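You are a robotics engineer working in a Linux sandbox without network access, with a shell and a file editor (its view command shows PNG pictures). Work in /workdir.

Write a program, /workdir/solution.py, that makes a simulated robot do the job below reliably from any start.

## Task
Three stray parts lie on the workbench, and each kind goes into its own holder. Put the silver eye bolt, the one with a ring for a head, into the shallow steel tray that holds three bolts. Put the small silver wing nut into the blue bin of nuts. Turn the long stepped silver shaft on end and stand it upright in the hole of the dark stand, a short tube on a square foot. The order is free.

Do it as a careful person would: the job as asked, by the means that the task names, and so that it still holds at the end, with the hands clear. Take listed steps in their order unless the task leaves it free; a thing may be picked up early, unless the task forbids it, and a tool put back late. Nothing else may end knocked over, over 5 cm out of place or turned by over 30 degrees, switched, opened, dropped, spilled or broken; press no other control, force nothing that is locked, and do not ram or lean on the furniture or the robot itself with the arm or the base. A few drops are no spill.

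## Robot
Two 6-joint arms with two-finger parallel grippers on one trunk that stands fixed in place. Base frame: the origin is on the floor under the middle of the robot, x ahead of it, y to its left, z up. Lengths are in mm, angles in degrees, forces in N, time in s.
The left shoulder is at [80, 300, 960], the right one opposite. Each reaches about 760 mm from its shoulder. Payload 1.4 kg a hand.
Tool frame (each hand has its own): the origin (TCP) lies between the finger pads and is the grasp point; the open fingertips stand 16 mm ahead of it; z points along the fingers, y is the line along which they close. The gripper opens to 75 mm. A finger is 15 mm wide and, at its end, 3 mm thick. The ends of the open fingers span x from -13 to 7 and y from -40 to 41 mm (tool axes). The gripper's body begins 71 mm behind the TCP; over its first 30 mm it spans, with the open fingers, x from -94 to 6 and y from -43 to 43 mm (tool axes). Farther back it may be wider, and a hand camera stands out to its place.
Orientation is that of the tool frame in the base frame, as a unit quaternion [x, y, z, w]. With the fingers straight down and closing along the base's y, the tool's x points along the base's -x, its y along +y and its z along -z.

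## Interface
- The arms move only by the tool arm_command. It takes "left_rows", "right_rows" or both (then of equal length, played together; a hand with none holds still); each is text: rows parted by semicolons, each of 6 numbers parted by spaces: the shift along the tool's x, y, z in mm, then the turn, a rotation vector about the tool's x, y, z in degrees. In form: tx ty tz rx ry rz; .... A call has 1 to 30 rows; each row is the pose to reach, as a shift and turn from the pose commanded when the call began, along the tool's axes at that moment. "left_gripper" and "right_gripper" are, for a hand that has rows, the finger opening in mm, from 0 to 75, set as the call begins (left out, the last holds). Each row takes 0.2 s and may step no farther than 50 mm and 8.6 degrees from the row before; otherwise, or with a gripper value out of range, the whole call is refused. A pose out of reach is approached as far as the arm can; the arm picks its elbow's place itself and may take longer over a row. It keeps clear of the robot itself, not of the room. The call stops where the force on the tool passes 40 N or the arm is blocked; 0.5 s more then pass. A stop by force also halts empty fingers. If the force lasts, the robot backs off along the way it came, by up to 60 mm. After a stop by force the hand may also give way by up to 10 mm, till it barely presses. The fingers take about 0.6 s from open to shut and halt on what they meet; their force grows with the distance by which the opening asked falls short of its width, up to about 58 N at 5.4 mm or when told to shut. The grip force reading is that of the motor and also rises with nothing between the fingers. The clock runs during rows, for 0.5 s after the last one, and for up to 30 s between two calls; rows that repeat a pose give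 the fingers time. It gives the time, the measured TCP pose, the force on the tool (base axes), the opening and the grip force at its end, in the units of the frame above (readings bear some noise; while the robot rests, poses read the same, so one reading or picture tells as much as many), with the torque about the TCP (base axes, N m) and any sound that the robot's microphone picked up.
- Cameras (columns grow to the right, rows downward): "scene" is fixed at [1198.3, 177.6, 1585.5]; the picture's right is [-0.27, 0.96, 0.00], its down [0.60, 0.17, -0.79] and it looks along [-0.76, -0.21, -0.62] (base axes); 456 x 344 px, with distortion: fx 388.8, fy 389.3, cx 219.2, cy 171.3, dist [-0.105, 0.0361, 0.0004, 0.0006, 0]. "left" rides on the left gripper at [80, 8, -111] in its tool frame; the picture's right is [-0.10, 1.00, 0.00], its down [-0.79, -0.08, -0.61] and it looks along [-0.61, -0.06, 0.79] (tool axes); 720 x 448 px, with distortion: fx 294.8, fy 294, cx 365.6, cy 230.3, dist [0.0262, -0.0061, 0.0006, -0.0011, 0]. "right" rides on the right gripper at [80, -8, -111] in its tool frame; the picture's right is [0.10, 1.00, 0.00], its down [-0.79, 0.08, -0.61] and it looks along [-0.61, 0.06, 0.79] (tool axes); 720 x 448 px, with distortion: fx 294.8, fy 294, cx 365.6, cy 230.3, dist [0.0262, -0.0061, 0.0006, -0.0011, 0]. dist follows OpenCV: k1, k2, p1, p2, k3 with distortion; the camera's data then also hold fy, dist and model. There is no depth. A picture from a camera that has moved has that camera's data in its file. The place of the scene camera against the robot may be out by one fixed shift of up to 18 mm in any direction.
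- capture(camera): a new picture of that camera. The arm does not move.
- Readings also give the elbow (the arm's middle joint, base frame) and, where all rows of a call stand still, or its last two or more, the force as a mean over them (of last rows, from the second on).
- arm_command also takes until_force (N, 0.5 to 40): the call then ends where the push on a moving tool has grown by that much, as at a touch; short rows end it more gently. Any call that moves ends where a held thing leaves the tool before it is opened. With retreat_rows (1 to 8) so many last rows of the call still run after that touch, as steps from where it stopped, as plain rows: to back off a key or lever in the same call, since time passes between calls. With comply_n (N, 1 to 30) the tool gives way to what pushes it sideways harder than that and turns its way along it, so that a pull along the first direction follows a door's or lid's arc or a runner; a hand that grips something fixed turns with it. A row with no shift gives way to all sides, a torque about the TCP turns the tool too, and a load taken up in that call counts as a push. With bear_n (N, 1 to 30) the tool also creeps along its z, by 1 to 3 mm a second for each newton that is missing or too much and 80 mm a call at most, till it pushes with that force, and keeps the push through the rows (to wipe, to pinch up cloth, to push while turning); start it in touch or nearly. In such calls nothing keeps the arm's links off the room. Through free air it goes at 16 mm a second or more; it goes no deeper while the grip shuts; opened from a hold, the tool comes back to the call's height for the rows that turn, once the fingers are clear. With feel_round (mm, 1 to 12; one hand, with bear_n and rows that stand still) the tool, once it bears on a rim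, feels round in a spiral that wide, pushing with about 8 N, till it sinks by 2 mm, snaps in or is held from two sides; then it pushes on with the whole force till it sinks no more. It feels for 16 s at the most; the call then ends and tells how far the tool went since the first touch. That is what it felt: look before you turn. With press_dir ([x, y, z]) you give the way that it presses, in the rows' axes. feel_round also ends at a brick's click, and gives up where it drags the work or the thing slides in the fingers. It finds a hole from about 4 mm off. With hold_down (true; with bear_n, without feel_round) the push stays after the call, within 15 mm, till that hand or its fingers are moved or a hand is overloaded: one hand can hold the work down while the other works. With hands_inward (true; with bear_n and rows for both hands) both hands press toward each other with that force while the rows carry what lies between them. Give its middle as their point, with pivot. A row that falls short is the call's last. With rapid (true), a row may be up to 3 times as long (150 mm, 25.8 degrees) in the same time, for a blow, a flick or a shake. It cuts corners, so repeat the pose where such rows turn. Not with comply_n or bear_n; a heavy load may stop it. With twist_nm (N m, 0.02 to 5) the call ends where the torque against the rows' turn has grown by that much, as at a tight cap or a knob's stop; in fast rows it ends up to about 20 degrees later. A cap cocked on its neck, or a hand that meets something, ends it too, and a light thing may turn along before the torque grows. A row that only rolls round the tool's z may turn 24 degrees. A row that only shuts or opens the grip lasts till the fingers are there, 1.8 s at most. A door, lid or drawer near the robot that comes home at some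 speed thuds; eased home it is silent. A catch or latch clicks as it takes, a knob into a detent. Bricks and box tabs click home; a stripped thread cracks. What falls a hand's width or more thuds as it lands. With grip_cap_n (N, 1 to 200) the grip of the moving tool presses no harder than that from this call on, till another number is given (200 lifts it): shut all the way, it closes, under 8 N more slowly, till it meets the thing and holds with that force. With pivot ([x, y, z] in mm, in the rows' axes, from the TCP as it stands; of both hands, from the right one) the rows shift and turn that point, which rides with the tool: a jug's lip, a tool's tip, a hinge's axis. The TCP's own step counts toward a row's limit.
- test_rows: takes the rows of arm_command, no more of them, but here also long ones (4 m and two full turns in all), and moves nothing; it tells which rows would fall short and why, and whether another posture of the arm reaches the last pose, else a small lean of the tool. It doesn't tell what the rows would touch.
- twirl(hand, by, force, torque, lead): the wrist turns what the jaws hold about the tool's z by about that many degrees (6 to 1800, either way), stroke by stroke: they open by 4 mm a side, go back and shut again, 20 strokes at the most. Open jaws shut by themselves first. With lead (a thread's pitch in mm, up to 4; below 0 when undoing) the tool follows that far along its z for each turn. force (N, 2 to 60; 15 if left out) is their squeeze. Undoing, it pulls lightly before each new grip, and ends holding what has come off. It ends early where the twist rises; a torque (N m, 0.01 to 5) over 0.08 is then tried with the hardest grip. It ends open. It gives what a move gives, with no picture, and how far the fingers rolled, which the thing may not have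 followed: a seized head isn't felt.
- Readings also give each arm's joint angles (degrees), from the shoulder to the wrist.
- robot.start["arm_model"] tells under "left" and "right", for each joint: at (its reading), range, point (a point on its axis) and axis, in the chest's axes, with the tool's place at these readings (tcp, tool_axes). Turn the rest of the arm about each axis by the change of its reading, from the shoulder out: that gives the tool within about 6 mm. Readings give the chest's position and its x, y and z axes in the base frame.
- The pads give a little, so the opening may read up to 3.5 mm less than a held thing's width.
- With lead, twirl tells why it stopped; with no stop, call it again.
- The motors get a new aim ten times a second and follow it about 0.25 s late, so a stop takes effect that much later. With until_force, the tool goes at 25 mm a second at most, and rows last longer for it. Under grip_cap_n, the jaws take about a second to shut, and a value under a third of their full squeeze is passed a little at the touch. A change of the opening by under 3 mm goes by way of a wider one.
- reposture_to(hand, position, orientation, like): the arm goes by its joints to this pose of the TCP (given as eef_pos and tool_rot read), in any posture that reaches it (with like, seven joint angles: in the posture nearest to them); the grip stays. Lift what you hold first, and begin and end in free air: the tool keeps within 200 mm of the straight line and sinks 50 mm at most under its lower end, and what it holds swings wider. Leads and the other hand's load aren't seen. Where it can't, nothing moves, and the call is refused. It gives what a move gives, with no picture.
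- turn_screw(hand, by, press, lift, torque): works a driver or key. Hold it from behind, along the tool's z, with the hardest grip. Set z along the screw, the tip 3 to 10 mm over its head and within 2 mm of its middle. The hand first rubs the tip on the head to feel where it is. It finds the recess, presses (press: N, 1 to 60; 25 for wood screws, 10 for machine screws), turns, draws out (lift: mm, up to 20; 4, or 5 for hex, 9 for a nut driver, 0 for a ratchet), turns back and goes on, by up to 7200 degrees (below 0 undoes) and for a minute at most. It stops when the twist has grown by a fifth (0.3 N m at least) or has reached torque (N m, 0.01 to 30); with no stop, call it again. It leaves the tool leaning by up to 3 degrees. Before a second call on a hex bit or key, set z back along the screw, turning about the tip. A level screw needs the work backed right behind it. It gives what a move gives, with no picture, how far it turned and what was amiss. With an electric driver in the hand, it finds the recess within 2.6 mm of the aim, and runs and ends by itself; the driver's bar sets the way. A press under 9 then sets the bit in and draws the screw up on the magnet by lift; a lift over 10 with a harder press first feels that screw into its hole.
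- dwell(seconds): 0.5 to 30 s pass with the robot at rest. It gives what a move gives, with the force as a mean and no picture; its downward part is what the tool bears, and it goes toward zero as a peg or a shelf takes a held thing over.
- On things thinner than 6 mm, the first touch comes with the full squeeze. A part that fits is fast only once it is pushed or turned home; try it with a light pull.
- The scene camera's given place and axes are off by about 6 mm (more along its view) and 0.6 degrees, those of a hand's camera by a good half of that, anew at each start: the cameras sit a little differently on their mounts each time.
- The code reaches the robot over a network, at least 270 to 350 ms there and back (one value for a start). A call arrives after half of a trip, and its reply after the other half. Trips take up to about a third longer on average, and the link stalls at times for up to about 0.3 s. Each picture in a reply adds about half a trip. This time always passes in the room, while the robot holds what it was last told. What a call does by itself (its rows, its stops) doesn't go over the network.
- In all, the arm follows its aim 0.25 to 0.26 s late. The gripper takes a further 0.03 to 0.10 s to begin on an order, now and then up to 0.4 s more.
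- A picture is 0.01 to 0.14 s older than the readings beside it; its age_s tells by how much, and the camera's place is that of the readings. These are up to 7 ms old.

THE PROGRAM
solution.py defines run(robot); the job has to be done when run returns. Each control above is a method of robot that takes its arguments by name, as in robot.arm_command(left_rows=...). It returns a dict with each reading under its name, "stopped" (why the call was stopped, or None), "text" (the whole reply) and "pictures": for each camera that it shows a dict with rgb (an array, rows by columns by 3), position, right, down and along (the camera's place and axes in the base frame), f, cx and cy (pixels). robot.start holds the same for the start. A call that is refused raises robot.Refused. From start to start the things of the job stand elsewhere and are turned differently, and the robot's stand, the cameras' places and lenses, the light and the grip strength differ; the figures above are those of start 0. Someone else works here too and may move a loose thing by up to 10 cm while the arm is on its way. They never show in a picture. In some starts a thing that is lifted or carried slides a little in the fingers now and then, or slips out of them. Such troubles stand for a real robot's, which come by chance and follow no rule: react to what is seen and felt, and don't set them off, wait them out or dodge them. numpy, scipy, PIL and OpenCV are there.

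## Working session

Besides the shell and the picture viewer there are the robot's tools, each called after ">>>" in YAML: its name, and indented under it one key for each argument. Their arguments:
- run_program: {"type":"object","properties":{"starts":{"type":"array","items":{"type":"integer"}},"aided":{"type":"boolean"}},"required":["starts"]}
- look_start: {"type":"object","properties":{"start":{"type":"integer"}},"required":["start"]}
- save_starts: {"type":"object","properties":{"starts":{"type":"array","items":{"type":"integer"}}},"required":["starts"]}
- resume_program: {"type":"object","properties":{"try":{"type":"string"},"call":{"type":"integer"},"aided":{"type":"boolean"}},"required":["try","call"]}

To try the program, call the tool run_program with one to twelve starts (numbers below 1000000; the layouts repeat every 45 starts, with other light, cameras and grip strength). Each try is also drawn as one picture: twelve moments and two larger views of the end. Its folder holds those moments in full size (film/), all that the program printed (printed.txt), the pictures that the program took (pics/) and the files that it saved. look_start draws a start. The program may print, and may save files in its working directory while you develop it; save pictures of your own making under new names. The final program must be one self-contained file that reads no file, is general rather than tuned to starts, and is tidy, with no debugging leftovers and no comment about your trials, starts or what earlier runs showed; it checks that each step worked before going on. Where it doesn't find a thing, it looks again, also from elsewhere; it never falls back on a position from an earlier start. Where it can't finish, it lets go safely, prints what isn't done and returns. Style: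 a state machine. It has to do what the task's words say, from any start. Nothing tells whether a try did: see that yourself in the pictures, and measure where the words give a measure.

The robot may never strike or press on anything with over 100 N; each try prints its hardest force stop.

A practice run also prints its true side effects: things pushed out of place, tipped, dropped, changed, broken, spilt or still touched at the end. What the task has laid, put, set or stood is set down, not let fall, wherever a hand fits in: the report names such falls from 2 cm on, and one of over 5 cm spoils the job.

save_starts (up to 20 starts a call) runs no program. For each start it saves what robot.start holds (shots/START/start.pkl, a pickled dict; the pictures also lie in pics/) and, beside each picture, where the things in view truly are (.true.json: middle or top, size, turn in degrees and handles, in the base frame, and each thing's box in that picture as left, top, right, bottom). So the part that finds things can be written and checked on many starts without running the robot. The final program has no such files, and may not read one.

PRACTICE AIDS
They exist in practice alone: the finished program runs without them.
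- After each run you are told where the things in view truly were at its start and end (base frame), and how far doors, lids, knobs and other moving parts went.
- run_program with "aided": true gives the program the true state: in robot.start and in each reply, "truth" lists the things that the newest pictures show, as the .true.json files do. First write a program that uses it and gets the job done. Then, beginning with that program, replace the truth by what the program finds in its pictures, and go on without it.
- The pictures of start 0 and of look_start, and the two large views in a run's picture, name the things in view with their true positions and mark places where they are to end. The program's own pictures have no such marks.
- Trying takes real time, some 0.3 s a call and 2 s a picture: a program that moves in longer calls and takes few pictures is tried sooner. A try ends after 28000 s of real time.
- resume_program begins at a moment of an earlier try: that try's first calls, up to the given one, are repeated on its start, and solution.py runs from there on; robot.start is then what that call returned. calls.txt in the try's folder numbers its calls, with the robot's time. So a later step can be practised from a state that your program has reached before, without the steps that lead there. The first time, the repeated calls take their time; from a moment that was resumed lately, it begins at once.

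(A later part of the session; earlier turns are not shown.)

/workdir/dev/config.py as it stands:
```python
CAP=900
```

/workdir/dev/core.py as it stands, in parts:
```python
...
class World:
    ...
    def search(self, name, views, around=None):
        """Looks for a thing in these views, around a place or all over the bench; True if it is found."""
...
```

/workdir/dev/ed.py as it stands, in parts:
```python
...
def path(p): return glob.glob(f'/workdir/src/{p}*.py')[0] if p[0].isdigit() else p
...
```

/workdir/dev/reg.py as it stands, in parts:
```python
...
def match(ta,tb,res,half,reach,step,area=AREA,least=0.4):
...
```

```bash
cd /workdir && cat src/60_motion.py src/65_world.py; sed -n 225,255p src/70_job.py
```

```text
# ---------------------------------------------------------------- moving

class Stopped(Exception):
    """A move was refused or ended early."""


class Hand:
    """Drives one soft arm along joint paths, leading it by what a load pulls it down."""

    STIFFNESS = np.radians([80, 80, 80, 10, 10, 10]) * 1000
    FRICTION = np.array([0.25, 0.7, -0.5, -0.45, -0.35, 0.33])
    MOST_SAG, LEAST_ELBOW = 65, 6

    def __init__(self, robot, side):
        self.robot, self.side = robot, side
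        self.arm = Arm(robot.start, side)
        self.reply = robot.start
        self.command = self.arm.read(self.reply)
        self.goal = self.q
        self.trim = np.zeros(6)
        self.held, self.weight = None, 0.0

    @property
    def q(self):
        return self.arm.joints(self.arm.read(self.reply))

    @property
    def tool(self):
        return self.arm.true_tool(self.q)

    @property
    def width(self):
        return self.reply[self.side + "_gripper_width"]

    @property
    def balls(self):
        return self.arm.balls(self.tool, self.width)

    def sag(self, q):
        """Degrees by which each joint gives way to the load."""
        if not self.weight:
            return 0.0
        load = Frame(self.held.centre)
        moved = self.arm.tool(q[..., None, :] + 0.01 * np.eye(6)) @ load
        drop = (self.arm.tool(q) @ load).origin[..., 2:] - moved.origin[..., 2]
        return self.weight * drop / np.radians(0.01) / self.STIFFNESS

    def within_limits(self, q):
        q = with_elbow(q, np.maximum(q[..., 2:3], self.LEAST_ELBOW))
        return np.clip(q, self.arm.limits[:, 0] + 0.5, self.arm.limits[:, 1] - 0.5)

    def play(self, aims, opening=None, force=FULL_FORCE):
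        """Aims at joint vectors in turn: as rows, or one by one where the load's sag would count as a block."""
        aims = self.within_limits(aims)
        poses = self.arm.tool(aims)
        sags = length(self.arm.tool(aims + self.sag(aims)).origin - poses.origin)
        count = np.argmax(np.r_[sags > self.MOST_SAG, True])
        for first in range(0, count, 30):
            self.send_rows(poses[first:min(first + 30, count)], opening, force)
        for pose in poses[count:]:
            if length(self.command.change_to(pose)) > 0.01:
                self.send_pose(pose)

    def send_rows(self, poses, opening, force):
        rows = self.command.inverse() @ poses
        text = "; ".join(" ".join(f"{value:.3f}" for value in row) for row in np.c_[rows.origin, spin_of(rows.axes)])
        grip = {} if opening is None else {self.side + "_gripper": float(opening), "grip_cap_n": force}
        self.send(self.robot.arm_command, poses[-1], **{self.side + "_rows": text}, **grip)
        if "out of reach" in self.reply["text"]:
            self.send_pose(poses[-1])

    def send_pose(self, pose):
        self.send(self.robot.reposture_to, pose, hand=self.side, position=pose.origin.tolist(),
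                  orientation=Rotation.from_matrix(pose.axes).as_quat().tolist(),
                  like=list(self.reply[self.side + "_joint angles"]))

    def send(self, control, command, **arguments):
        try:
            self.reply = control(**arguments)
        except self.robot.Refused as refusal:
            raise Stopped(refusal) from refusal
        self.command = command
        if self.reply["stopped"]:
            raise Stopped(self.reply["stopped"])

    def spaced(self, corners, step):
        """Joint vectors along straight joint moves through the corners, one for each row."""
        rows = []
        for first, second in zip(corners, corners[1:]):
            tools = self.arm.tool(np.linspace(first, second, 9))
            change = tools[:-1].change_to(tools[1:])
            count = 8 * max(length(change[:, :3]).max() / step, length(change[:, 3:]).max() / min(7, step / 3))
            rows.extend(np.linspace(first, second, int(count) + 2)[1:])
        return np.array(rows)

    def aim(self, q):
        return q + self.trim - self.sag(q)

    def follow(self, path, step=35, opening=None):
        """Moves through joint vectors, about step mm a row."""
        aims = self.spaced([self.arm.joints(self.command), *self.aim(self.spaced([self.goal, *path], step))], step + 5)
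        self.goal = path[-1]
        self.play(np.vstack([aims, aims[-1]]), opening)

    def move(self, tools, step=15):
        """Moves through one or more true tool poses."""
        self.follow(self.arm.true_joints(tools).reshape(-1, 6), step)

    def miss(self):
        """Shift and turn from the tool's pose to its goal."""
        return self.arm.tool(self.q).change_to(self.arm.tool(self.goal))

    def steady(self):
        """Waits a moment while the tool reads far above its goal."""
        for _ in range(3):
            if self.miss()[2] > -20:
                break
            self.fingers(None)

    def correct(self, gain=0.8, share=(1, 1, 1, 0.5, 0.5, 0.5)):
        """Aims further beyond the goal by what the tool misses it."""
        miss = np.clip(self.miss() * share, -20, 20)
        self.trim += gain * (self.arm.joints(self.arm.tool(self.q).nudged(miss)) - self.q)

    def settle(self, tolerance=1.2, tries=4):
        for _ in range(tries):
            if length(self.miss() * (1, 1, 0.4, 0.7, 0.7, 0.7)) < tolerance:
                break
            self.correct()
            self.play(np.tile(self.aim(self.goal), (2, 1)))

    def tremble(self, side):
        """A dying tremor about the aim, slanting to one side, which frees the joints from their friction."""
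        sway = self.FRICTION * (side, 1, 1, 1, side, side)
        self.play(self.aim(self.goal) + np.outer((2.2, -1.9, 1.5, -1.1, 0.6, 0, 0), sway))

    def fingers(self, opening, force=FULL_FORCE):
        self.play(np.tile(self.arm.joints(self.command), (5, 1)), opening, force)

    def bear(self, weight):
        """Takes up a load's weight or gives it off, without leaving the place."""
        self.weight = weight
        self.follow([self.goal], 20)

    def relax(self):
        """Makes the present pose the goal, so that the arm presses on nothing."""
        self.trim = np.zeros(6)
        self.goal = self.q
        self.follow([self.goal])

    def resume(self):
        """Takes up the present pose anew after a stop, which leaves the robot's own aim unknown."""
        self.trim, self.goal = np.zeros(6), self.q
        self.send_pose(self.arm.tool(self.within_limits(self.aim(self.goal))))
# ---------------------------------------------------------------- what is where

SHAPES = {"bin": [BIN], "stand": [STAND], "tray": [TRAY],
          "shaft": [SHAFT], "eye bolt": [BOLT], "wing nut": [NUT, TOPPLED_NUT, LEANING_NUT]}
NEARBY = 220


def apart(first, second):
    """How far two fits of a thing differ, in mm; a turn counts by what it shifts halfway to the thing's end."""
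    turned = abs((first.pose.yaw - second.pose.yaw + 45) % 90 - 45)
    return length(first.centre - second.centre) + 0.5 * first.shape.reach * np.radians(turned)


class World:
    """Takes the pictures and keeps track of the things in them."""

    def __init__(self, robot, hands):
        self.robot, self.hands = robot, hands
        picture = robot.start["pictures"]["scene"]
        scene = View(picture, camera_frame(picture), robot_balls=[hand.balls for hand in hands])
        self.calibration = Calibration([hand.arm for hand in hands], scene)
        self.things, self.inside = {}, {"tray": [], "bin": []}
        self.lost, self.found_in = {}, {}
        self.slack = dict.fromkeys(SHAPES, 1.0)
        self.views, self.bench = [], None

    def look(self, hand=None, calibrate=True):
        """A new picture from a hand or else from the scene camera."""
        name = hand.side if hand else "scene"
        picture = self.robot.capture(camera=name)["pictures"][name]
        balls = [each.balls for each in self.hands]
        if hand:
            view = View(picture, hand.tool @ hand.arm.seat(), hand.arm, hand.q, balls)
            if calibrate:
                self.calibration.add(view, hand.width > OPEN - 1)
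        else:
            view = View(picture, self.calibration.scene.camera, robot_balls=balls)
        self.views.append(view)
        for old in self.views:
            if not old.tied:
                old.camera = old.arm.true_tool(old.q) @ old.arm.seat() if old.arm else self.calibration.scene.camera
        return view

    def keep(self, name, thing):
        """Notes a thing's place, and the scene camera's last picture to compare later ones with."""
        self.things[name] = thing
        self.found_in[name] = [view for view in self.views if view.arm is None][-1]
        self.lost.pop(name, None)

    def lose(self, name):
        """Forgets a thing's place, but not how high it reaches."""
        middles, radii = self.things.pop(name, Thing(SHAPES[name][0], on_bench(0, 0, 0))).balls
        self.lost[name] = (middles[:, 2] + radii).max()

    def others(self, name):
        return [thing for key, thing in self.things.items() if key != name]

    def obstacles(self, without=None, moved=None):
        """All things with what lies in them, one left out by name or one at another place."""
        things = {**self.things, **({moved.shape.name: moved} if moved else {})}
        inside = [thing.at(things[box].pose) for box in self.inside if box in things for thing in self.inside[box]]
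        return [thing for name, thing in things.items() if name != without] + inside

    def search(self, name, views, around=None):
        """Looks for a thing in these views, around a place or all over the bench; True if it is found."""
        area = SEARCHED if around is None else np.repeat(around[:2], 2) + (-NEARBY, NEARBY, -NEARBY, NEARBY)
        thing = find(SHAPES[name], views, self.others(name), area, self.bench)
        log("search", name, thing)
        if thing is not None:
            self.keep(name, thing)
        return thing is not None

    def refit(self, name, *more):
        thing = self.things[name]
        views = sorted({*thing.views, *more}, key=lambda view: length(view.camera.origin - thing.centre))
        self.things[name] = fit(thing, views[:5], self.others(name), (1, 2))

    def confirm(self, name, view):
        """Whether a hand's view shows a thing at its known place; None if it does not show that place."""
        if contour(self.things[name], view, self.others(name))[2] < 0.4:
            return None
        self.refit(name)
        known, slack = self.things[name], self.slack[name]
        fits = [fit(known, [view], self.others(name), stages) for stages in ((0, 1, 2), (1, 2), (2,))]
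        seen = max(fits, key=lambda thing: thing.match - apart(known, thing) / 120)
        log("confirm", name, known, seen, apart(known, seen))
        if seen.match * slack < 0.8 * known.shape.least_match or apart(known, seen) > 6 * slack:
            return False
        self.refit(name, view)
        return True

    def unmoved(self, name, view):
        """Whether the scene camera shows a holder just as it did when that was found; None if it cannot tell."""
        before, now = (fit(self.things[name], [each], self.others(name)) for each in (self.found_in[name], view))
        log("unmoved", name, before, now, apart(before, now))
        if now.views and now.match * self.slack[name] < 0.6 * before.match:
            return False
        return True if before.views and now.views and apart(before, now) < 8 else None

    def in_place(self, name, view):
        """Whether a thing is where it was, by a hand's view or, for a holder, the scene camera; None if hidden."""
        verdict = self.unmoved(name, self.look()) if name in HOLDERS.values() else None
        return self.confirm(name, view) if verdict is None else verdict

    def lies_in(self, name, box, views, spot):
        """Whether the views show a part in a box, apart from what lay there before.

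        The farther it is from the spot where it was let go, the better it has to show.
        """
        seen = fit(self.things[box], views, self.others(box), (1, 2))
        before = [thing.at(seen.pose) for thing in self.inside[box]]
        found = [thing for shape in SHAPES[name] for thing in scan(shape, seen, views, 5, before)]
        log("lies in", spot, *sorted(found, key=lambda thing: length((thing.centre - spot)[:2]))[:3])
        return any(thing.match > np.interp(length((thing.centre - spot)[:2]), (15, 50), (0.2, 0.27)) for thing in found)

    def list_contents(self, name):
        box = self.things[name]
        self.inside[name] = [thing.at(box.pose.inverse()) for thing in contents(box, box.views)]
                moves.append(Move(choice, trouble + cost / 2, hand, pinch, "bin"))
        log("draw", now, *[f"{shift.round()}:{trouble:.1f}" for shift, trouble in shifts], *[move.cost for move in moves])
        return min((move for move in moves if move.cost + 2 < now), key=lambda move: move.cost, default=None)

    # ------------------------------------------------------------ states: survey and plan

    def rise(self):
        """Lifts both hands to where their cameras overlook the bench."""
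        for hand in self.hands:
            hand.move(Frame(hand.tool.origin + (-40, 0, 110), hand.tool.axes @ turn(1, -6)), 35)
        return self.survey

    def survey(self):
        """Finds the parts, their holders, what lies in those, and the bench's free room."""
        views = self.tour()
        for name in SHAPES:
            if not self.world.search(name, views):
                self.relocate(name, np.reshape(AREA, (2, 2)).mean(1))
        for name in self.world.inside:
            if name in self.world.things:
                self.world.list_contents(name)
        self.world.bench = Bench(views, self.world.things.values())
        return self.choose

    def choose(self):
        """Turns to the next part."""
        self.part, self.plans = self.waiting.pop(0) if self.waiting else None, 0
        self.holder = HOLDERS.get(self.part)
        return self.plan if self.part else self.finish

    def give_up(self, reason):
```

```bash
cd /workdir && ls; cat dev/verdict.py; cat dev/lg; cat dev/tail.py; ls -d */037* 2>/dev/null | head -3
```

```text
build.py
dev
pics
runs
shots
solution.py
src
start0
view1.py
view2.py
import sys,re,glob,os,numpy as np
for d in sorted(glob.glob('/workdir/runs/%s*'%sys.argv[1]),key=lambda d:int(d.split('start')[-1])):
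    L=open(d+'/calls.log').read(); last={}
    for m in re.finditer(r'\|(\w+) (-?\d+) (-?\d+) (-?\d+) y(-?\d+) t(-?\d+)',L): last[m[1]]=np.array(m.groups()[1:],float)
    def local(a,b):
        if a not in last or b not in last: return None
        v=last[a][:2]-last[b][:2]; t=np.radians(last[b][3]); return (round(v[0]*np.cos(t)+v[1]*np.sin(t)),round(-v[0]*np.sin(t)+v[1]*np.cos(t)),int(last[a][2]))
    b,n,s=local('bolt','tray'),local('nut','bin'),local('shaft','stand')
    ok=[b and abs(b[0])<75 and abs(b[1])<50 and 865<b[2]<885, n and abs(n[0])<74 and abs(n[1])<116 and 865<n[2]<890, s and abs(s[0])<4 and abs(s[1])<4 and s[2]<966] if last else ['?']
    c=lambda k:len(re.findall('> STATE '+k,L))
    print(os.path.basename(d)[4:],'OK' if all(ok) else 'FAIL',b,n,s,'calls',L.count('\n#'),*[f'{k}:{c(k)}' for k,u in(('grasp',4),('look_for',0),('recover',0),('sight',1),('insert',1),('put_back',0)) if c(k)>u],'search:%d'%(len(re.findall('> search',L))-6),'drops',re.findall(r'> drop (-?\d+)',L),'CAP'*('> CAP' in L),'TRACE'*('Traceback' in L))
#!/bin/bash
# lg RUN : compact log
sed -E 's/, .grip_cap_n.: 200.0//; s/ \{\}//; s/ cpu 0\.[0-9]//; s/arm_c //; s/ F \[[^]]*\]//; s/ t [0-9.]+//; s/repos l n 1/p/; s/\[ +/[/g; s/ +/ /g; s/(left|right)_gripper/g/' /workdir/runs/$1/calls.log | grep -v "^> route" | cut -c1-${W:-170}


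import sys, os, io, pickle, traceback; sys.path.insert(0,'/workdir/dev')
from proxy import Proxy
CONFIG={}; exec(open('/workdir/dev/config.py').read(),CONFIG)
def show(a):
    if isinstance(a,Thing): return f"<{a.centre[0]:.1f} {a.centre[1]:.1f} {a.centre[2]:.0f} y{a.pose.yaw:.0f} m{a.match:.2f} v{len(a.views)}>"
    if isinstance(a,(float,np.floating)): return f"{a:.2f}"
    return a
def named():
    G=globals(); d={k:v for k,v in G.items() if isinstance(v,(Shape,Pinch)) or (isinstance(v,type) and v.__module__==Job.__module__)}
    d.update({'P:'+k:v for k,v in PINCHES.items()}); d['PROXY']=PROXY; return d
def checkpoint(job,state):
    ids={id(v):k for k,v in named().items()}; os.makedirs('ck',exist_ok=True)
    big={id(getattr(v,a)):a for v in job.world.views+job.world.calibration.views for a in ('rgb','depth','wood')}
    class P(pickle.Pickler):
        def persistent_id(s,o):
            if id(o) in big:
                f=os.path.abspath(f'ck/a{id(o)}.npz')
                if not os.path.exists(f): np.savez_compressed(f,o)
                return f
            return ids.get(id(o))
    with open(f'ck/{PROXY.count():03d}_{state}.pkl','wb') as f: P(f).dump((job,state))
def restore(path):
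    d=named()
    class U(pickle.Unpickler):
        def persistent_load(s,k): return np.load(k)['arr_0'] if k.startswith('/') else d[k]
    return U(open(path,'rb')).load()
def log(*a):
    PROXY.note('>',*map(show,a))
    if a[0]=='STATE':
        if PROXY.count()>CONFIG.get('CAP',420): PROXY.note('> CAP'); raise KeyboardInterrupt
        if a[1]==CONFIG.get('STOP') and PROXY.count()>PROXY.base: raise KeyboardInterrupt
        if a[1] not in('survey','rise'): checkpoint(JOB,a[1])
    if 'hook' in CONFIG: CONFIG['hook'](globals(),*a)
def run(robot):
    global PROXY,JOB
    PROXY=Proxy(robot)
    try:
        if CONFIG.get('RESUME'):
            PROXY.base=int(os.path.basename(CONFIG['RESUME'])[:3]); JOB,state=restore(CONFIG['RESUME']); JOB.rise=getattr(JOB,CONFIG.get('STATE') or state)
            for h in JOB.hands: h.reply=robot.start
        else:
            JOB=Job(PROXY)
            if CONFIG.get('ORDER'): JOB.waiting=list(CONFIG['ORDER'])
        if 'before' in CONFIG: CONFIG['before'](globals())
        JOB.run()
    except KeyboardInterrupt: pass
    except Exception: PROXY.note(traceback.format_exc()); raise
    finally: PROXY.save()
runs/037_start137
runs/037_start138
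runs/037_start139
```

```bash
cd /workdir && python - <<'E'
import glob,re,os
rows=[]
tot=0
for d in sorted(glob.glob('runs/0[23]*')):
    f=d+'/calls.log'
    if not os.path.exists(f): continue
    tot+=1
    st=None
    for l in open(f):
        m=re.match(r'> STATE (.*)',l)
        if m: st=m[1]
        if 'left the tool' in l and l.startswith('#'):
            print(os.path.basename(d),st,re.sub(r'\s+',' ',l)[:60],re.search(r'in row \d+',l) and re.search(r'in row \d+',l)[0], re.search(r'\|bolt[^|]*',l) and re.search(r'\|bolt[^|]*',l)[0].strip())
print(tot)
E
ls runs/037_start137; grep -n "left the tool" runs/037_start137/calls.txt | cut -c1-300
```

```text
020_start20 recover eye bolt #33 repos l n 1 {} t 139.5 cpu 0.0 pos [539.3, 112.0, 919.7] None None
020_start20 lift eye bolt #52 arm_c l n 9 {} t 204.8 cpu 0.1 pos [521.4, 109.1, 920.2] in row 9 |bolt 521 109 864 y42 t0
021_start31 lift eye bolt #33 arm_c l n 10 {} t 122.8 cpu 0.1 pos [500.4, 34.0, 942.9] in row 10 |bolt 488 50 864 y-79 t0
021_start31 carry eye bolt #55 arm_c l n 28 {} t 199.7 cpu 7.8 pos [529.5, 94.5, 947.5] in row 9 |bolt 670 225 10 y-19 t122
023_start45 lift eye bolt #33 arm_c l n 10 {} t 125.4 cpu 0.2 pos [579.9, 126.3, 918.1 in row 10 |bolt 571 78 864 y-105 t0
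028_start71 recover eye bolt #64 repos l n 1 {} t 188.4 cpu 0.0 pos [607.6, 14.5, 951.7]  None None
029_start74 lift eye bolt #33 arm_c l n 10 {} t 111.7 cpu 0.0 pos [568.5, 60.0, 932.1] in row 10 |bolt 578 58 864 y6 t0
032_start96 recover eye bolt #33 repos l n 1 {} t 96.3 cpu 0.0 pos [519.7, 11.3, 936.4] F None None
032_start96 lift eye bolt #52 arm_c l n 9 {} t 143.8 cpu 0.0 pos [522.1, 5.9, 926.5] F in row 9 |bolt 535 9 864 y-176 t0
032_start99 lift eye bolt #32 arm_c l n 10 {} t 99.3 cpu 0.3 pos [657.1, 4.1, 917.8] F in row 10 |bolt 645 -2 864 y-53 t0
032_start99 lift eye bolt #72 arm_c l n 9 {} t 200.4 cpu 0.1 pos [624.9, 10.5, 920.9]  in row 9 |bolt 633 1 864 y-33 t0
035_start119 lift eye bolt #32 arm_c l n 10 {} t 112.6 cpu 0.0 pos [571.6, 60.0, 933.1] in row 10 |bolt 581 60 864 y-1 t0
035_start123 lift eye bolt #32 arm_c l n 10 {} t 96.9 cpu 0.1 pos [543.9, 40.9, 926.7]  in row 10 |bolt 534 19 864 y95 t0
036_start113 lift eye bolt #34 arm_c l n 9 {} t 99.1 cpu 0.1 pos [554.3, -17.4, 931.7]  in row 9 |bolt 581 -4 864 y-167 t0
036_start126 recover eye bolt #33 repos l n 1 {} t 98.4 cpu 0.0 pos [576.2, 74.8, 928.3] F None None
036_start129 recover eye bolt #33 repos l n 1 {} t 92.7 cpu 0.0 pos [581.4, 72.5, 921.1] F None None
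037_start137 carry eye bolt #33 arm_c l n 21 {} t 101.6 cpu 5.4 pos [655.6, 203.6, 990.0 in row 18 |bolt 683 198 875 y93 t114
037_start144 recover eye bolt #34 repos l n 1 {} t 122.5 cpu 0.0 pos [653.8, 3.6, 911.7] F None |bolt 659 -12 864 y-56 t0
132
calls.log
calls.txt
ck
film
film.png
log.pkl
pics
printed.txt
solution.py
```

```bash
cd /workdir && dev/lg 037_start137 | sed -n 120,175p; cat runs/037_start137/printed.txt | tail -5; cat src/40_things.py
```

```text
#57 r n 9 {'g': 75.0} cpu 5.1 pos [439.5, -129.7, 1084.9] w 75.2 0.1
#58 capture right
#59 r n 14 {'g': 75.0} cpu 4.1 pos [535.7, -140.1, 1085.2] w 75.2 0.2
#60 capture right
#61 r n 24 {'g': 75.0} cpu 5.3 pos [564.4, -257.2, 1080.8] w 75.2 0.2
#62 capture right
#63 r n 17 {'g': 75.0} cpu 7.2 pos [387.3, -332.5, 1082.2] w 75.2 0.0
#64 capture scene
> found <873.6 374.3 864 y118 m0.26 v6> 0.39 <898.0 349.0 864 y-35 m0.24 v7> 0.35
> search eye bolt None
> STATE check_box eye bolt
> peek left [651.7 264.2 963.2] 0.90
#65 l n 19 {'g': 75.0} cpu 9.8 pos [649.6, 268.6, 970.8] w 74.4 0.0
#66 capture left
> lies in [654.8 203.4 983.3] <644.5 202.6 866 y175 m0.20 v1> <673.0 209.8 866 y-80 m0.23 v1> <654.0 228.6 866 y172 m0.22 v1>
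> STATE choose eye bolt
> STATE plan wing nut
#67 capture scene cpu 8.0
> unmoved tray <624.4 198.2 860 y1 m0.36 v1> <623.5 200.4 860 y0 m0.35 v1> 3.11
> unmoved bin <656.6 -204.0 860 y-38 m0.50 v1> <656.6 -204.0 860 y-38 m0.49 v1> 0.04
> unmoved stand <771.2 72.3 860 y-7 m0.40 v1> <771.1 72.3 860 y-7 m0.40 v1> 0.09
> direct right [0. -18.9 41.5 0. 0. 28.9 61.6 29.4 50.4 -8.9 -2.9] 1.47
> STATE approach wing nut
#68 l n 19 {'g': 75.0} cpu 19.4 pos [384.1, 330.8, 1080.7] w 74.4 0.0
#69 r n 18 {'g': 75.0} cpu 1.3 pos [576.6, 10.5, 950.4] w 75.2 0.0
#70 capture right
> confirm wing nut <585.7 36.6 867 y82 m0.31 v5> <585.4 35.4 867 y87 m0.32 v1> 2.67
> STATE grasp wing nut
#71 r n 3 {'g': 44.0} cpu 13.2 pos [574.7, 10.4, 933.3] w 44.1 0.0
#72 r n 5 pos [581.0, 17.9, 916.3] w 44.1 0.1
#73 r n 3 pos [583.1, 26.2, 899.6] w 44.1 0.1
#74 r n 2 pos [582.9, 25.6, 897.3] w 44.1 0.0
> near [-0.5 -0.6 0. -0.1 0.3 -0.1]
#75 r n 5 pos [585.1, 29.8, 882.3] w 44.1 0.0
> touch 2 -0.06 [-0.5 0.3 -2. -0.4 0.3 0.2]
#76 r n 5 {'g': 0.0} pos [586.0, 30.1, 882.3] w 11.6 55.7 |nut 590 36 870 y69 t4
> width 11.60
> STATE lift wing nut
#77 r n 9 pos [574.4, 10.3, 928.3] w 11.6 55.3 |nut 577 20 916 y69 t2
> STATE carry wing nut
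> place [20.8 62.9 29.5 49.9 -0.7 -1.6] 0.13
#78 r n 21 cpu 6.1 pos [704.2, -169.1, 1048.1] w 11.6 55.8 |nut 715 -160 1041 y32 t23
#79 capture right
#80 capture scene
> unmoved bin <657.0 -203.6 860 y-38 m0.49 v1> <656.7 -203.1 860 y-39 m0.44 v1> 1.01
> STATE lay wing nut
> place [21.9 64.7 32. 51.3 -0.1 -0.2] 0.13
#81 r n 2 cpu 3.1 pos [706.1, -168.4, 1050.4] w 11.5 56.3 |nut 717 -159 1044 y34 t24
#82 r n 9 pos [707.5, -168.9, 971.8] w 11.5 55.9 |nut 717 -160 964 y34 t15
#83 r n 5 pos [709.4, -169.1, 930.2] w 11.5 56.7 |nut 719 -161 922 y33 t11
#84 r n 4 pos [709.8, -170.9, 903.8] w 11.5 55.9 |nut 719 -163 894 y33 t8
> near [-0.1 0.7 -0.7 -0.1 0. -0.2]
#85 r n 4 pos [710.0, -171.0, 888.0] w 11.5 55.9 |nut 718 -163 878 y33 t6
> touch 2 -3.02 [-0.2 0.8 1. -0.2 -0.1 -0. ]
> drop 2.03
#86 r n 5 {'g': 15.5} pos [710.5, -171.1, 887.6] w 15.3 0.0 |nut 718 -162 874 y35 t0
The step carry broke off: stopped in row 18 (left hand): the held thing left the tool; the commanded pose is now the measured one
All three parts are in their holders.
# ---------------------------------------------------------------- finding things

SEARCHED = (430, 920, -500, 420)
OVERLAP, HELD_MATCH = 0.4, 0.16
BLURS = (3.5, 1.6, 0.7)


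@dataclass(eq=False)
class Thing:
    """A shape at a pose, with the views that it was fitted to and how well it matched them."""
    shape: Shape
    pose: Frame
    match: float = 0.0
    views: tuple = ()

    @property
    def centre(self):
        return self.pose.place(np.array([self.shape.centre], float))[..., 0, :]

    @property
    def balls(self):
        return self.pose.place(self.shape.balls[:, :3]), self.shape.balls[:, 3]

    def at(self, frame):
        """The thing, whose pose is given in a frame, in the base frame."""
        return Thing(self.shape, frame @ self.pose)

    def distance(self, points):
        return self.shape.distance((points - self.pose.origin[..., None, :]) @ self.pose.axes)

    def beside(self, points):
        """Signed distance of points from the thing as seen from above."""
        return self.distance(points * (1, 1, 0) + (0, 0, BENCH + self.shape.levels[0][1]))

    def hides(self, points, eye):
        return self.shape.hides(*((place - self.pose.origin) @ self.pose.axes for place in (points, eye)))


@lru_cache(maxsize=10)
def materials(view):
    """For each pixel: how unlike the bench it is, and how like each colour of the things."""
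    colour = np.log(blur(view.rgb.astype(np.float32), 0.7) + 8)
    tone = np.dstack([colour.mean(-1), colour[..., 0] - colour[..., 2], np.ones(view.wood.shape, np.float32)])
    known = cv2.resize(tone * view.wood[..., None], None, fx=0.25, fy=0.25, interpolation=cv2.INTER_AREA)
    bench = cv2.resize(blur(known, 7) + 1e-3 * known.mean((0, 1)) + 1e-9, tuple(view.size))
    darker, cooler = (bench[..., i] / bench[..., 2] - tone[..., i] for i in (0, 1))
    glare = cv2.morphologyEx((view.rgb.min(-1) > 215).astype(np.uint8), cv2.MORPH_OPEN, np.ones((7, 7), np.uint8))
    strange = np.clip(np.hypot(darker / 0.4, cooler / 0.2) * 1.5 - 0.5, 0, 1) * (1 - glare)
    strange = cv2.morphologyEx(strange, cv2.MORPH_CLOSE, np.ones((3, 3), np.uint8))
    blue = np.clip((-tone[..., 1] - 0.25) / 0.2, 0, 1)
    grey = (1 - blue) * np.clip((0.2 + cooler) / 0.15, 0, 1)
    images = {"strange": strange, "blue": blue, "steel": grey * np.clip((1.9 - darker) / 0.5, 0, 1),
              "dark": grey * np.clip((darker - 0.5) / 0.3, 0, 1)}
    return {name: (1 + 254 * image).astype(np.uint8) * (view.depth == 255) for name, image in images.items()}


@lru_cache(maxsize=10)
def edge_fields(view):
    """The picture's edges as unit vectors of twice their normal's angle, for each of BLURS."""
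    colour = np.log(blur(view.rgb.astype(np.float32), 0.7) + 12)
    tone = np.dstack([colour.mean(-1), colour[..., 0] - colour[..., 2]])
    across, down = cv2.Sobel(tone, -1, 1, 0, scale=1 / 8), cv2.Sobel(tone, -1, 0, 1, scale=1 / 8)
    field = np.dstack([(across ** 2 - down ** 2).sum(-1), (2 * across * down).sum(-1)])
    field /= cv2.dilate(length(field), np.ones((3, 3), np.uint8))[..., None] + 0.04 ** 2
    return [(np.tanh(blur(field, sigma) * max(1, 0.7 * sigma)) * 127).astype(np.int8) for sigma in BLURS]


def doubled_normal(step):
    """What an edge field shows on a line that runs along a step in the picture."""
    angle = 2 * np.arctan2(step[..., 0], -step[..., 1])
    return np.stack([np.cos(angle), np.sin(angle)], -1)


def contour(thing, view, others=()):
    """The points of a thing's outline that a view sees, in the thing's frame; their normals; the share seen."""
    eye = (view.camera.origin - thing.pose.origin) @ thing.pose.axes
    places, along, radius = np.split(thing.shape.outline, [3, 6], 1)
    normal = np.cross(along, places - eye)
    points = places + normal / length(normal)[:, None] * radius
    facing = ~thing.shape.hides(points, eye)
    points, along = points[facing], along[facing]
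    placed = thing.pose.place(points)
    shown = view.shows(placed)
    for other in others:
        shown &= ~other.hides(placed, view.camera.origin)
    step = view.project(thing.pose.place(points + along)[shown]) - view.project(placed[shown])
    return points[shown], doubled_normal(step) * length(step)[:, None], shown.mean()


def slide(pose, change):
    """A pose moved in the plane of the bench by x, y and yaw."""
    return Frame(pose.origin + change * (1, 1, 0), turn(2, change[..., 2]) @ pose.axes)


def fit(thing, views, others=(), stages=(0, 1, 2), move=slide, spread=None):
    """Moves a thing till its outline lies on the edges in the views; its match tells how well it does."""
    views = tuple(view for view in views if contour(thing, view, others)[2] > 0.3)
    spread = np.array([6, 6, 480 / max(thing.shape.reach, 30)] if spread is None else spread)
    count = len(spread)
    for stage in stages:
        probes = move(thing.pose, np.vstack([np.zeros(count), np.eye(count)]))
        terms = []
        for view in views:
            points, normals = contour(thing, view, others)[:2]
            pixels = view.project(probes.place(points)).astype(np.float32).reshape(count + 1, -1)
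            if len(points) > 5:
                field = edge_fields(view)[stage].astype(np.float32)
                terms.append((field, pixels[0], pixels[1:] - pixels[0], normals.ravel().astype(np.float32) / 127))
        if not terms:
            return Thing(thing.shape, thing.pose)
        sizes = np.array([length(term[3].reshape(-1, 2)).sum() * 127 for term in terms])

        def responses(changes):
            return np.array([
                cv2.remap(field, (start + changes.astype(np.float32) @ slope).reshape(len(changes), -1, 2), None,
                          cv2.INTER_LINEAR).reshape(len(changes), -1) @ normals
                for field, start, slope, normals in terms])

        def cost(changes):
            return 0.002 * ((changes / spread) ** 2).sum(-1) - responses(changes).sum(0) / sizes.sum()

        tries = np.stack(table(*[np.linspace(-1, 1, 5 if count == 3 else 3)] * count), -1) * spread / 2.5 ** stage
        change = evolve(cost, tries, spread / 2.5 ** stage / 2, count, 4, 15)[0]
        match = np.sort(responses(change[None])[:, 0] / sizes)[-thing.shape.witnesses:].mean()
        thing = Thing(thing.shape, move(thing.pose, change), float(match), views)
    return thing


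def shaken(pose, change):
    """A pose shifted along its own axes and turned around its y and z."""
    return pose @ Frame(change[..., :3], spin(np.concatenate([0 * change[..., :1], change[..., 3:]], -1)))


def hangs_askew(part, view):
    """Whether a view shows the place where a held part should be, but not the part."""
    seen = fit(part, [view], (), (1, 2), shaken, (4, 3, 3, 5, 5))
    log("in hand", seen.match)
    return bool(seen.views) and seen.match < 0.9 * part.shape.least_match


def fit_upright(shaft, views):
    """Fits the upright shaft, which can turn between the pads but hardly lean across them."""
    def leant(pose, change):
        return shaken(pose @ SHAFT_FOOT, change) @ SHAFT_FOOT.inverse()

    return fit(shaft, views, (), (0, 1, 2), leant, (5, 5, 5, 2, 0.5))


def fit_held(held, tool, views):
    """The best match for the upright shaft, which may have turned between the pads and slid along its axis."""
    def slip(pose, change):
        x, z, angle = np.moveaxis(change, -1, 0)
        return tool @ Frame(np.stack([x, 0 * x, z], -1), turn(1, angle)) @ tool.inverse() @ pose

    starts = [Thing(SHAFT, slip(tool @ held.pose, np.array([0, 0, angle]))) for angle in range(-40, 41, 10)]
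    found = sorted((fit(shaft, views, (), (0, 1), slip, (4, 8, 6)) for shaft in starts), key=lambda shaft: -shaft.match)
    found = [fit_upright(Thing(SHAFT, shaft.pose @ Frame((along, 0, 0))), views)
             for shaft in found[:2] for along in range(-27, 46, 9)]
    log("held", *[f"{shaft.match:.2f}/{(shaft.centre - held.at(tool).centre)[2]:.0f}" for shaft in found])
    return max(found, key=lambda shaft: shaft.match - length(shaft.centre - held.at(tool).centre) / 1000)


def anchored(view, thing, others):
    """A copy of a view whose camera is moved so that it sees a thing exactly at its known place."""
    view = copy.copy(view)
    view.camera = thing.pose @ fit(thing, [view], others, (1, 2)).pose.inverse() @ view.camera
    return view


def candidates(shape, views, others, area, count=16):
    """Places where no view sees wood through a thing but some do around it, each with its score."""
    step = 3.0 if shape.reach > 60 else 2.0
    reach = np.arange(-int(shape.reach / step) - 5, int(shape.reach / step) + 6) * step
    yaws = np.arange(0, shape.period, np.clip(600 / shape.reach, 6, 20))
    points = bench_grid(area, step)
    score = np.zeros((len(yaws),) + points.shape[:2], np.float32)
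    for level, section in shape.levels:
        points[..., 2] = BENCH + level
        strange, colour = (np.array([view.sample(materials(view)[name], points) for view in views])
                           for name in ("strange", shape.colour))
        solid = (strange.sum(0, np.float32) / 255 / np.maximum((strange > 0).sum(0, np.float32), 1)) ** 2
        free = np.ones_like(solid)
        for other in others:
            free *= other.beside(points) > 3
        body, around = solid * colour.max(0) / 255 * free, solid * free
        for sheet, yaw in zip(score, yaws):
            x, y = np.meshgrid(reach, reach, indexing="ij")
            gap = shape.distance(np.stack([x, y, np.full_like(x, section)], -1) @ turn(2, yaw))
            inside, band = gap <= 0, (gap > 2) & (gap < 9)
            sheet += cv2.filter2D(body, -1, inside / inside.sum(), borderType=cv2.BORDER_CONSTANT)
            sheet -= cv2.filter2D(around, -1, band / band.sum())
    found = []
    for _ in range(count):
        k, i, j = np.unravel_index(score.argmax(), score.shape)
        if score[k, i, j] < 0.15 * len(shape.levels):
            break
        found.append((Thing(shape, on_bench(*points[i, j, :2], yaws[k])), score[k, i, j] / len(shape.levels)))
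        alike = abs((yaws - yaws[k] + shape.period / 2) % shape.period - shape.period / 2) < 25
        near = int(max(8, shape.reach / 5) / step)
        score[alike, max(i - near, 0):i + near + 1, max(j - near, 0):j + near + 1] = 0
    return found


def find(shapes, views, others, area, bench=None):
    """The best match for a thing in an area that is seen twice, clear of the others and on the bench; or None."""
    def ranked(found):
        found = [(thing, score) for thing, score in found
                 if len(thing.views) > 1 and all(np.mean(other.beside(thing.balls[0]) < 0) < OVERLAP for other in others)
                 and (bench is None or bench.margin(thing.centre[None, None]) > -5)]
        return sorted(found, key=lambda pair: -pair[0].match - 0.3 * pair[1])

    found = ranked((fit(thing, views, (), (0, 1)), score)
                   for shape in shapes for thing, score in candidates(shape, views, others, area))
    found = ranked((fit(thing, views, others, (1, 2)), score) for thing, score in found[:4])
    log("found", *[value for pair in found[:2] for value in pair])
    sure = (thing for thing, score in found if thing.match - thing.shape.least_match > 0.3 * max(0.7 - score, 0))
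    return next(sure, None)


def scan(shape, box, views, count, known=()):
    """The best matches for a shape on the floor of the tray or bin, apart from the things known to lie there."""
    x, y = table(*[np.arange(11 - half, half - 9, 3) for half in box.shape.floor[:2]])
    yaws = np.arange(0, shape.period, np.clip(450 / shape.reach, 10, 20))
    poses = box.pose @ Frame(np.c_[x, y, x * 0 + box.shape.floor[2]], turn(2, yaws)[:, None])
    middles = Thing(shape, poses[0]).centre
    views = [view for view in views if view.arm is not None]
    score, weight = np.zeros(poses.origin.shape[:2]), 0.3
    for view in views:
        seen = view.shows(middles) & ~box.hides(middles, view.camera.origin)
        if seen.any():
            field = edge_fields(view)[1].astype(np.float32) / 127
            seen = seen * 250 / length(view.camera.origin - box.pose.origin)
            weight += seen
            typical = np.flatnonzero(seen)[length(middles[seen > 0] - middles[seen > 0].mean(0)).argmin()]
            for sheet, row in zip(score, poses):
                points, normals = contour(Thing(shape, row[typical]), view)[:2]
                if len(points) > 5:
                    response = (view.sample(field, row.place(points)) * normals).sum((1, 2))
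                    sheet += response / length(normals).sum() * seen

    def within_walls(pose, play):
        places, radii = Thing(shape, box.pose.inverse() @ pose).balls
        return (abs(places[..., :2]) + radii[:, None] < box.shape.floor[:2] + play).all((-1, -2))

    def unknown(places):
        return np.all([length(places - thing.centre) > 9 for thing in known], 0)

    score *= within_walls(poses, 1.5) * unknown(middles) / weight
    found = []
    while len(found) < count and score.max() > 0.05:
        best = np.unravel_index(score.argmax(), score.shape)
        found.append(fit(Thing(shape, poses[best]), views, [box], (1, 2)))
        score[:, Thing(shape, poses[best]).distance(middles) < 9] = 0
    found = [thing for thing in found if within_walls(thing.pose, 2.5) and unknown(thing.centre)]
    return sorted(found, key=lambda thing: -thing.match)


def contents(box, views):
    shape, most = CONTENTS[box.shape]
    return [thing for thing in scan(shape, box, views, most + 3)[:most] if thing.match > shape.least_match]


def near_edge(views):
    """The x of the bench's near edge: the line along y on which the views agree most in showing an edge."""
    points = bench_grid((440, 620, -380, 400), 2)
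    response, count = 0.0, 0
    for view in views:
        step = view.project(points + (0, 1, 0)) - view.project(points)
        field = view.sample(edge_fields(view)[1].astype(np.float32), points)
        shown = view.shows(points)
        response += ((field * doubled_normal(step)).sum(-1) * shown).sum(1)
        count += shown.sum(1)
    return points[np.argmax(response / np.maximum(count, 300)), 0, 0]


class Bench:
    """How far each place is from the bench's edge and from things of no known shape."""

    STEP = 4

    def __init__(self, views, things):
        self.edge = near_edge(views)
        points = bench_grid(SEARCHED, self.STEP)
        strange = np.array([view.sample(materials(view)["strange"], points) for view in views])
        for image, view in zip(strange, views):
            for thing in things:
                image[thing.hides(points, view.camera.origin)] = 0
        free = ((strange > 0) & (strange < 128)).sum(0) >= np.maximum(0.4 * (strange > 0).sum(0), 1)
        for thing in things:
            free |= thing.beside(points) < 14
        free = cv2.morphologyEx(free.astype(np.uint8), cv2.MORPH_CLOSE, np.ones((5, 5), np.uint8))
        free = cv2.copyMakeBorder(free * (points[..., 0] > self.edge), 1, 1, 1, 1, cv2.BORDER_CONSTANT, value=0)
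        inner, outer = (cv2.distanceTransform(mask, cv2.DIST_L2, 5) for mask in (free, 1 - free))
        self.room = (inner - outer) * self.STEP

    def margin(self, points):
        cells = ((points[..., 1::-1] - SEARCHED[2::-2]) / self.STEP + 1).astype(np.float32)
        return cv2.remap(self.room, cells, None, cv2.INTER_LINEAR, borderMode=cv2.BORDER_REPLICATE)
```

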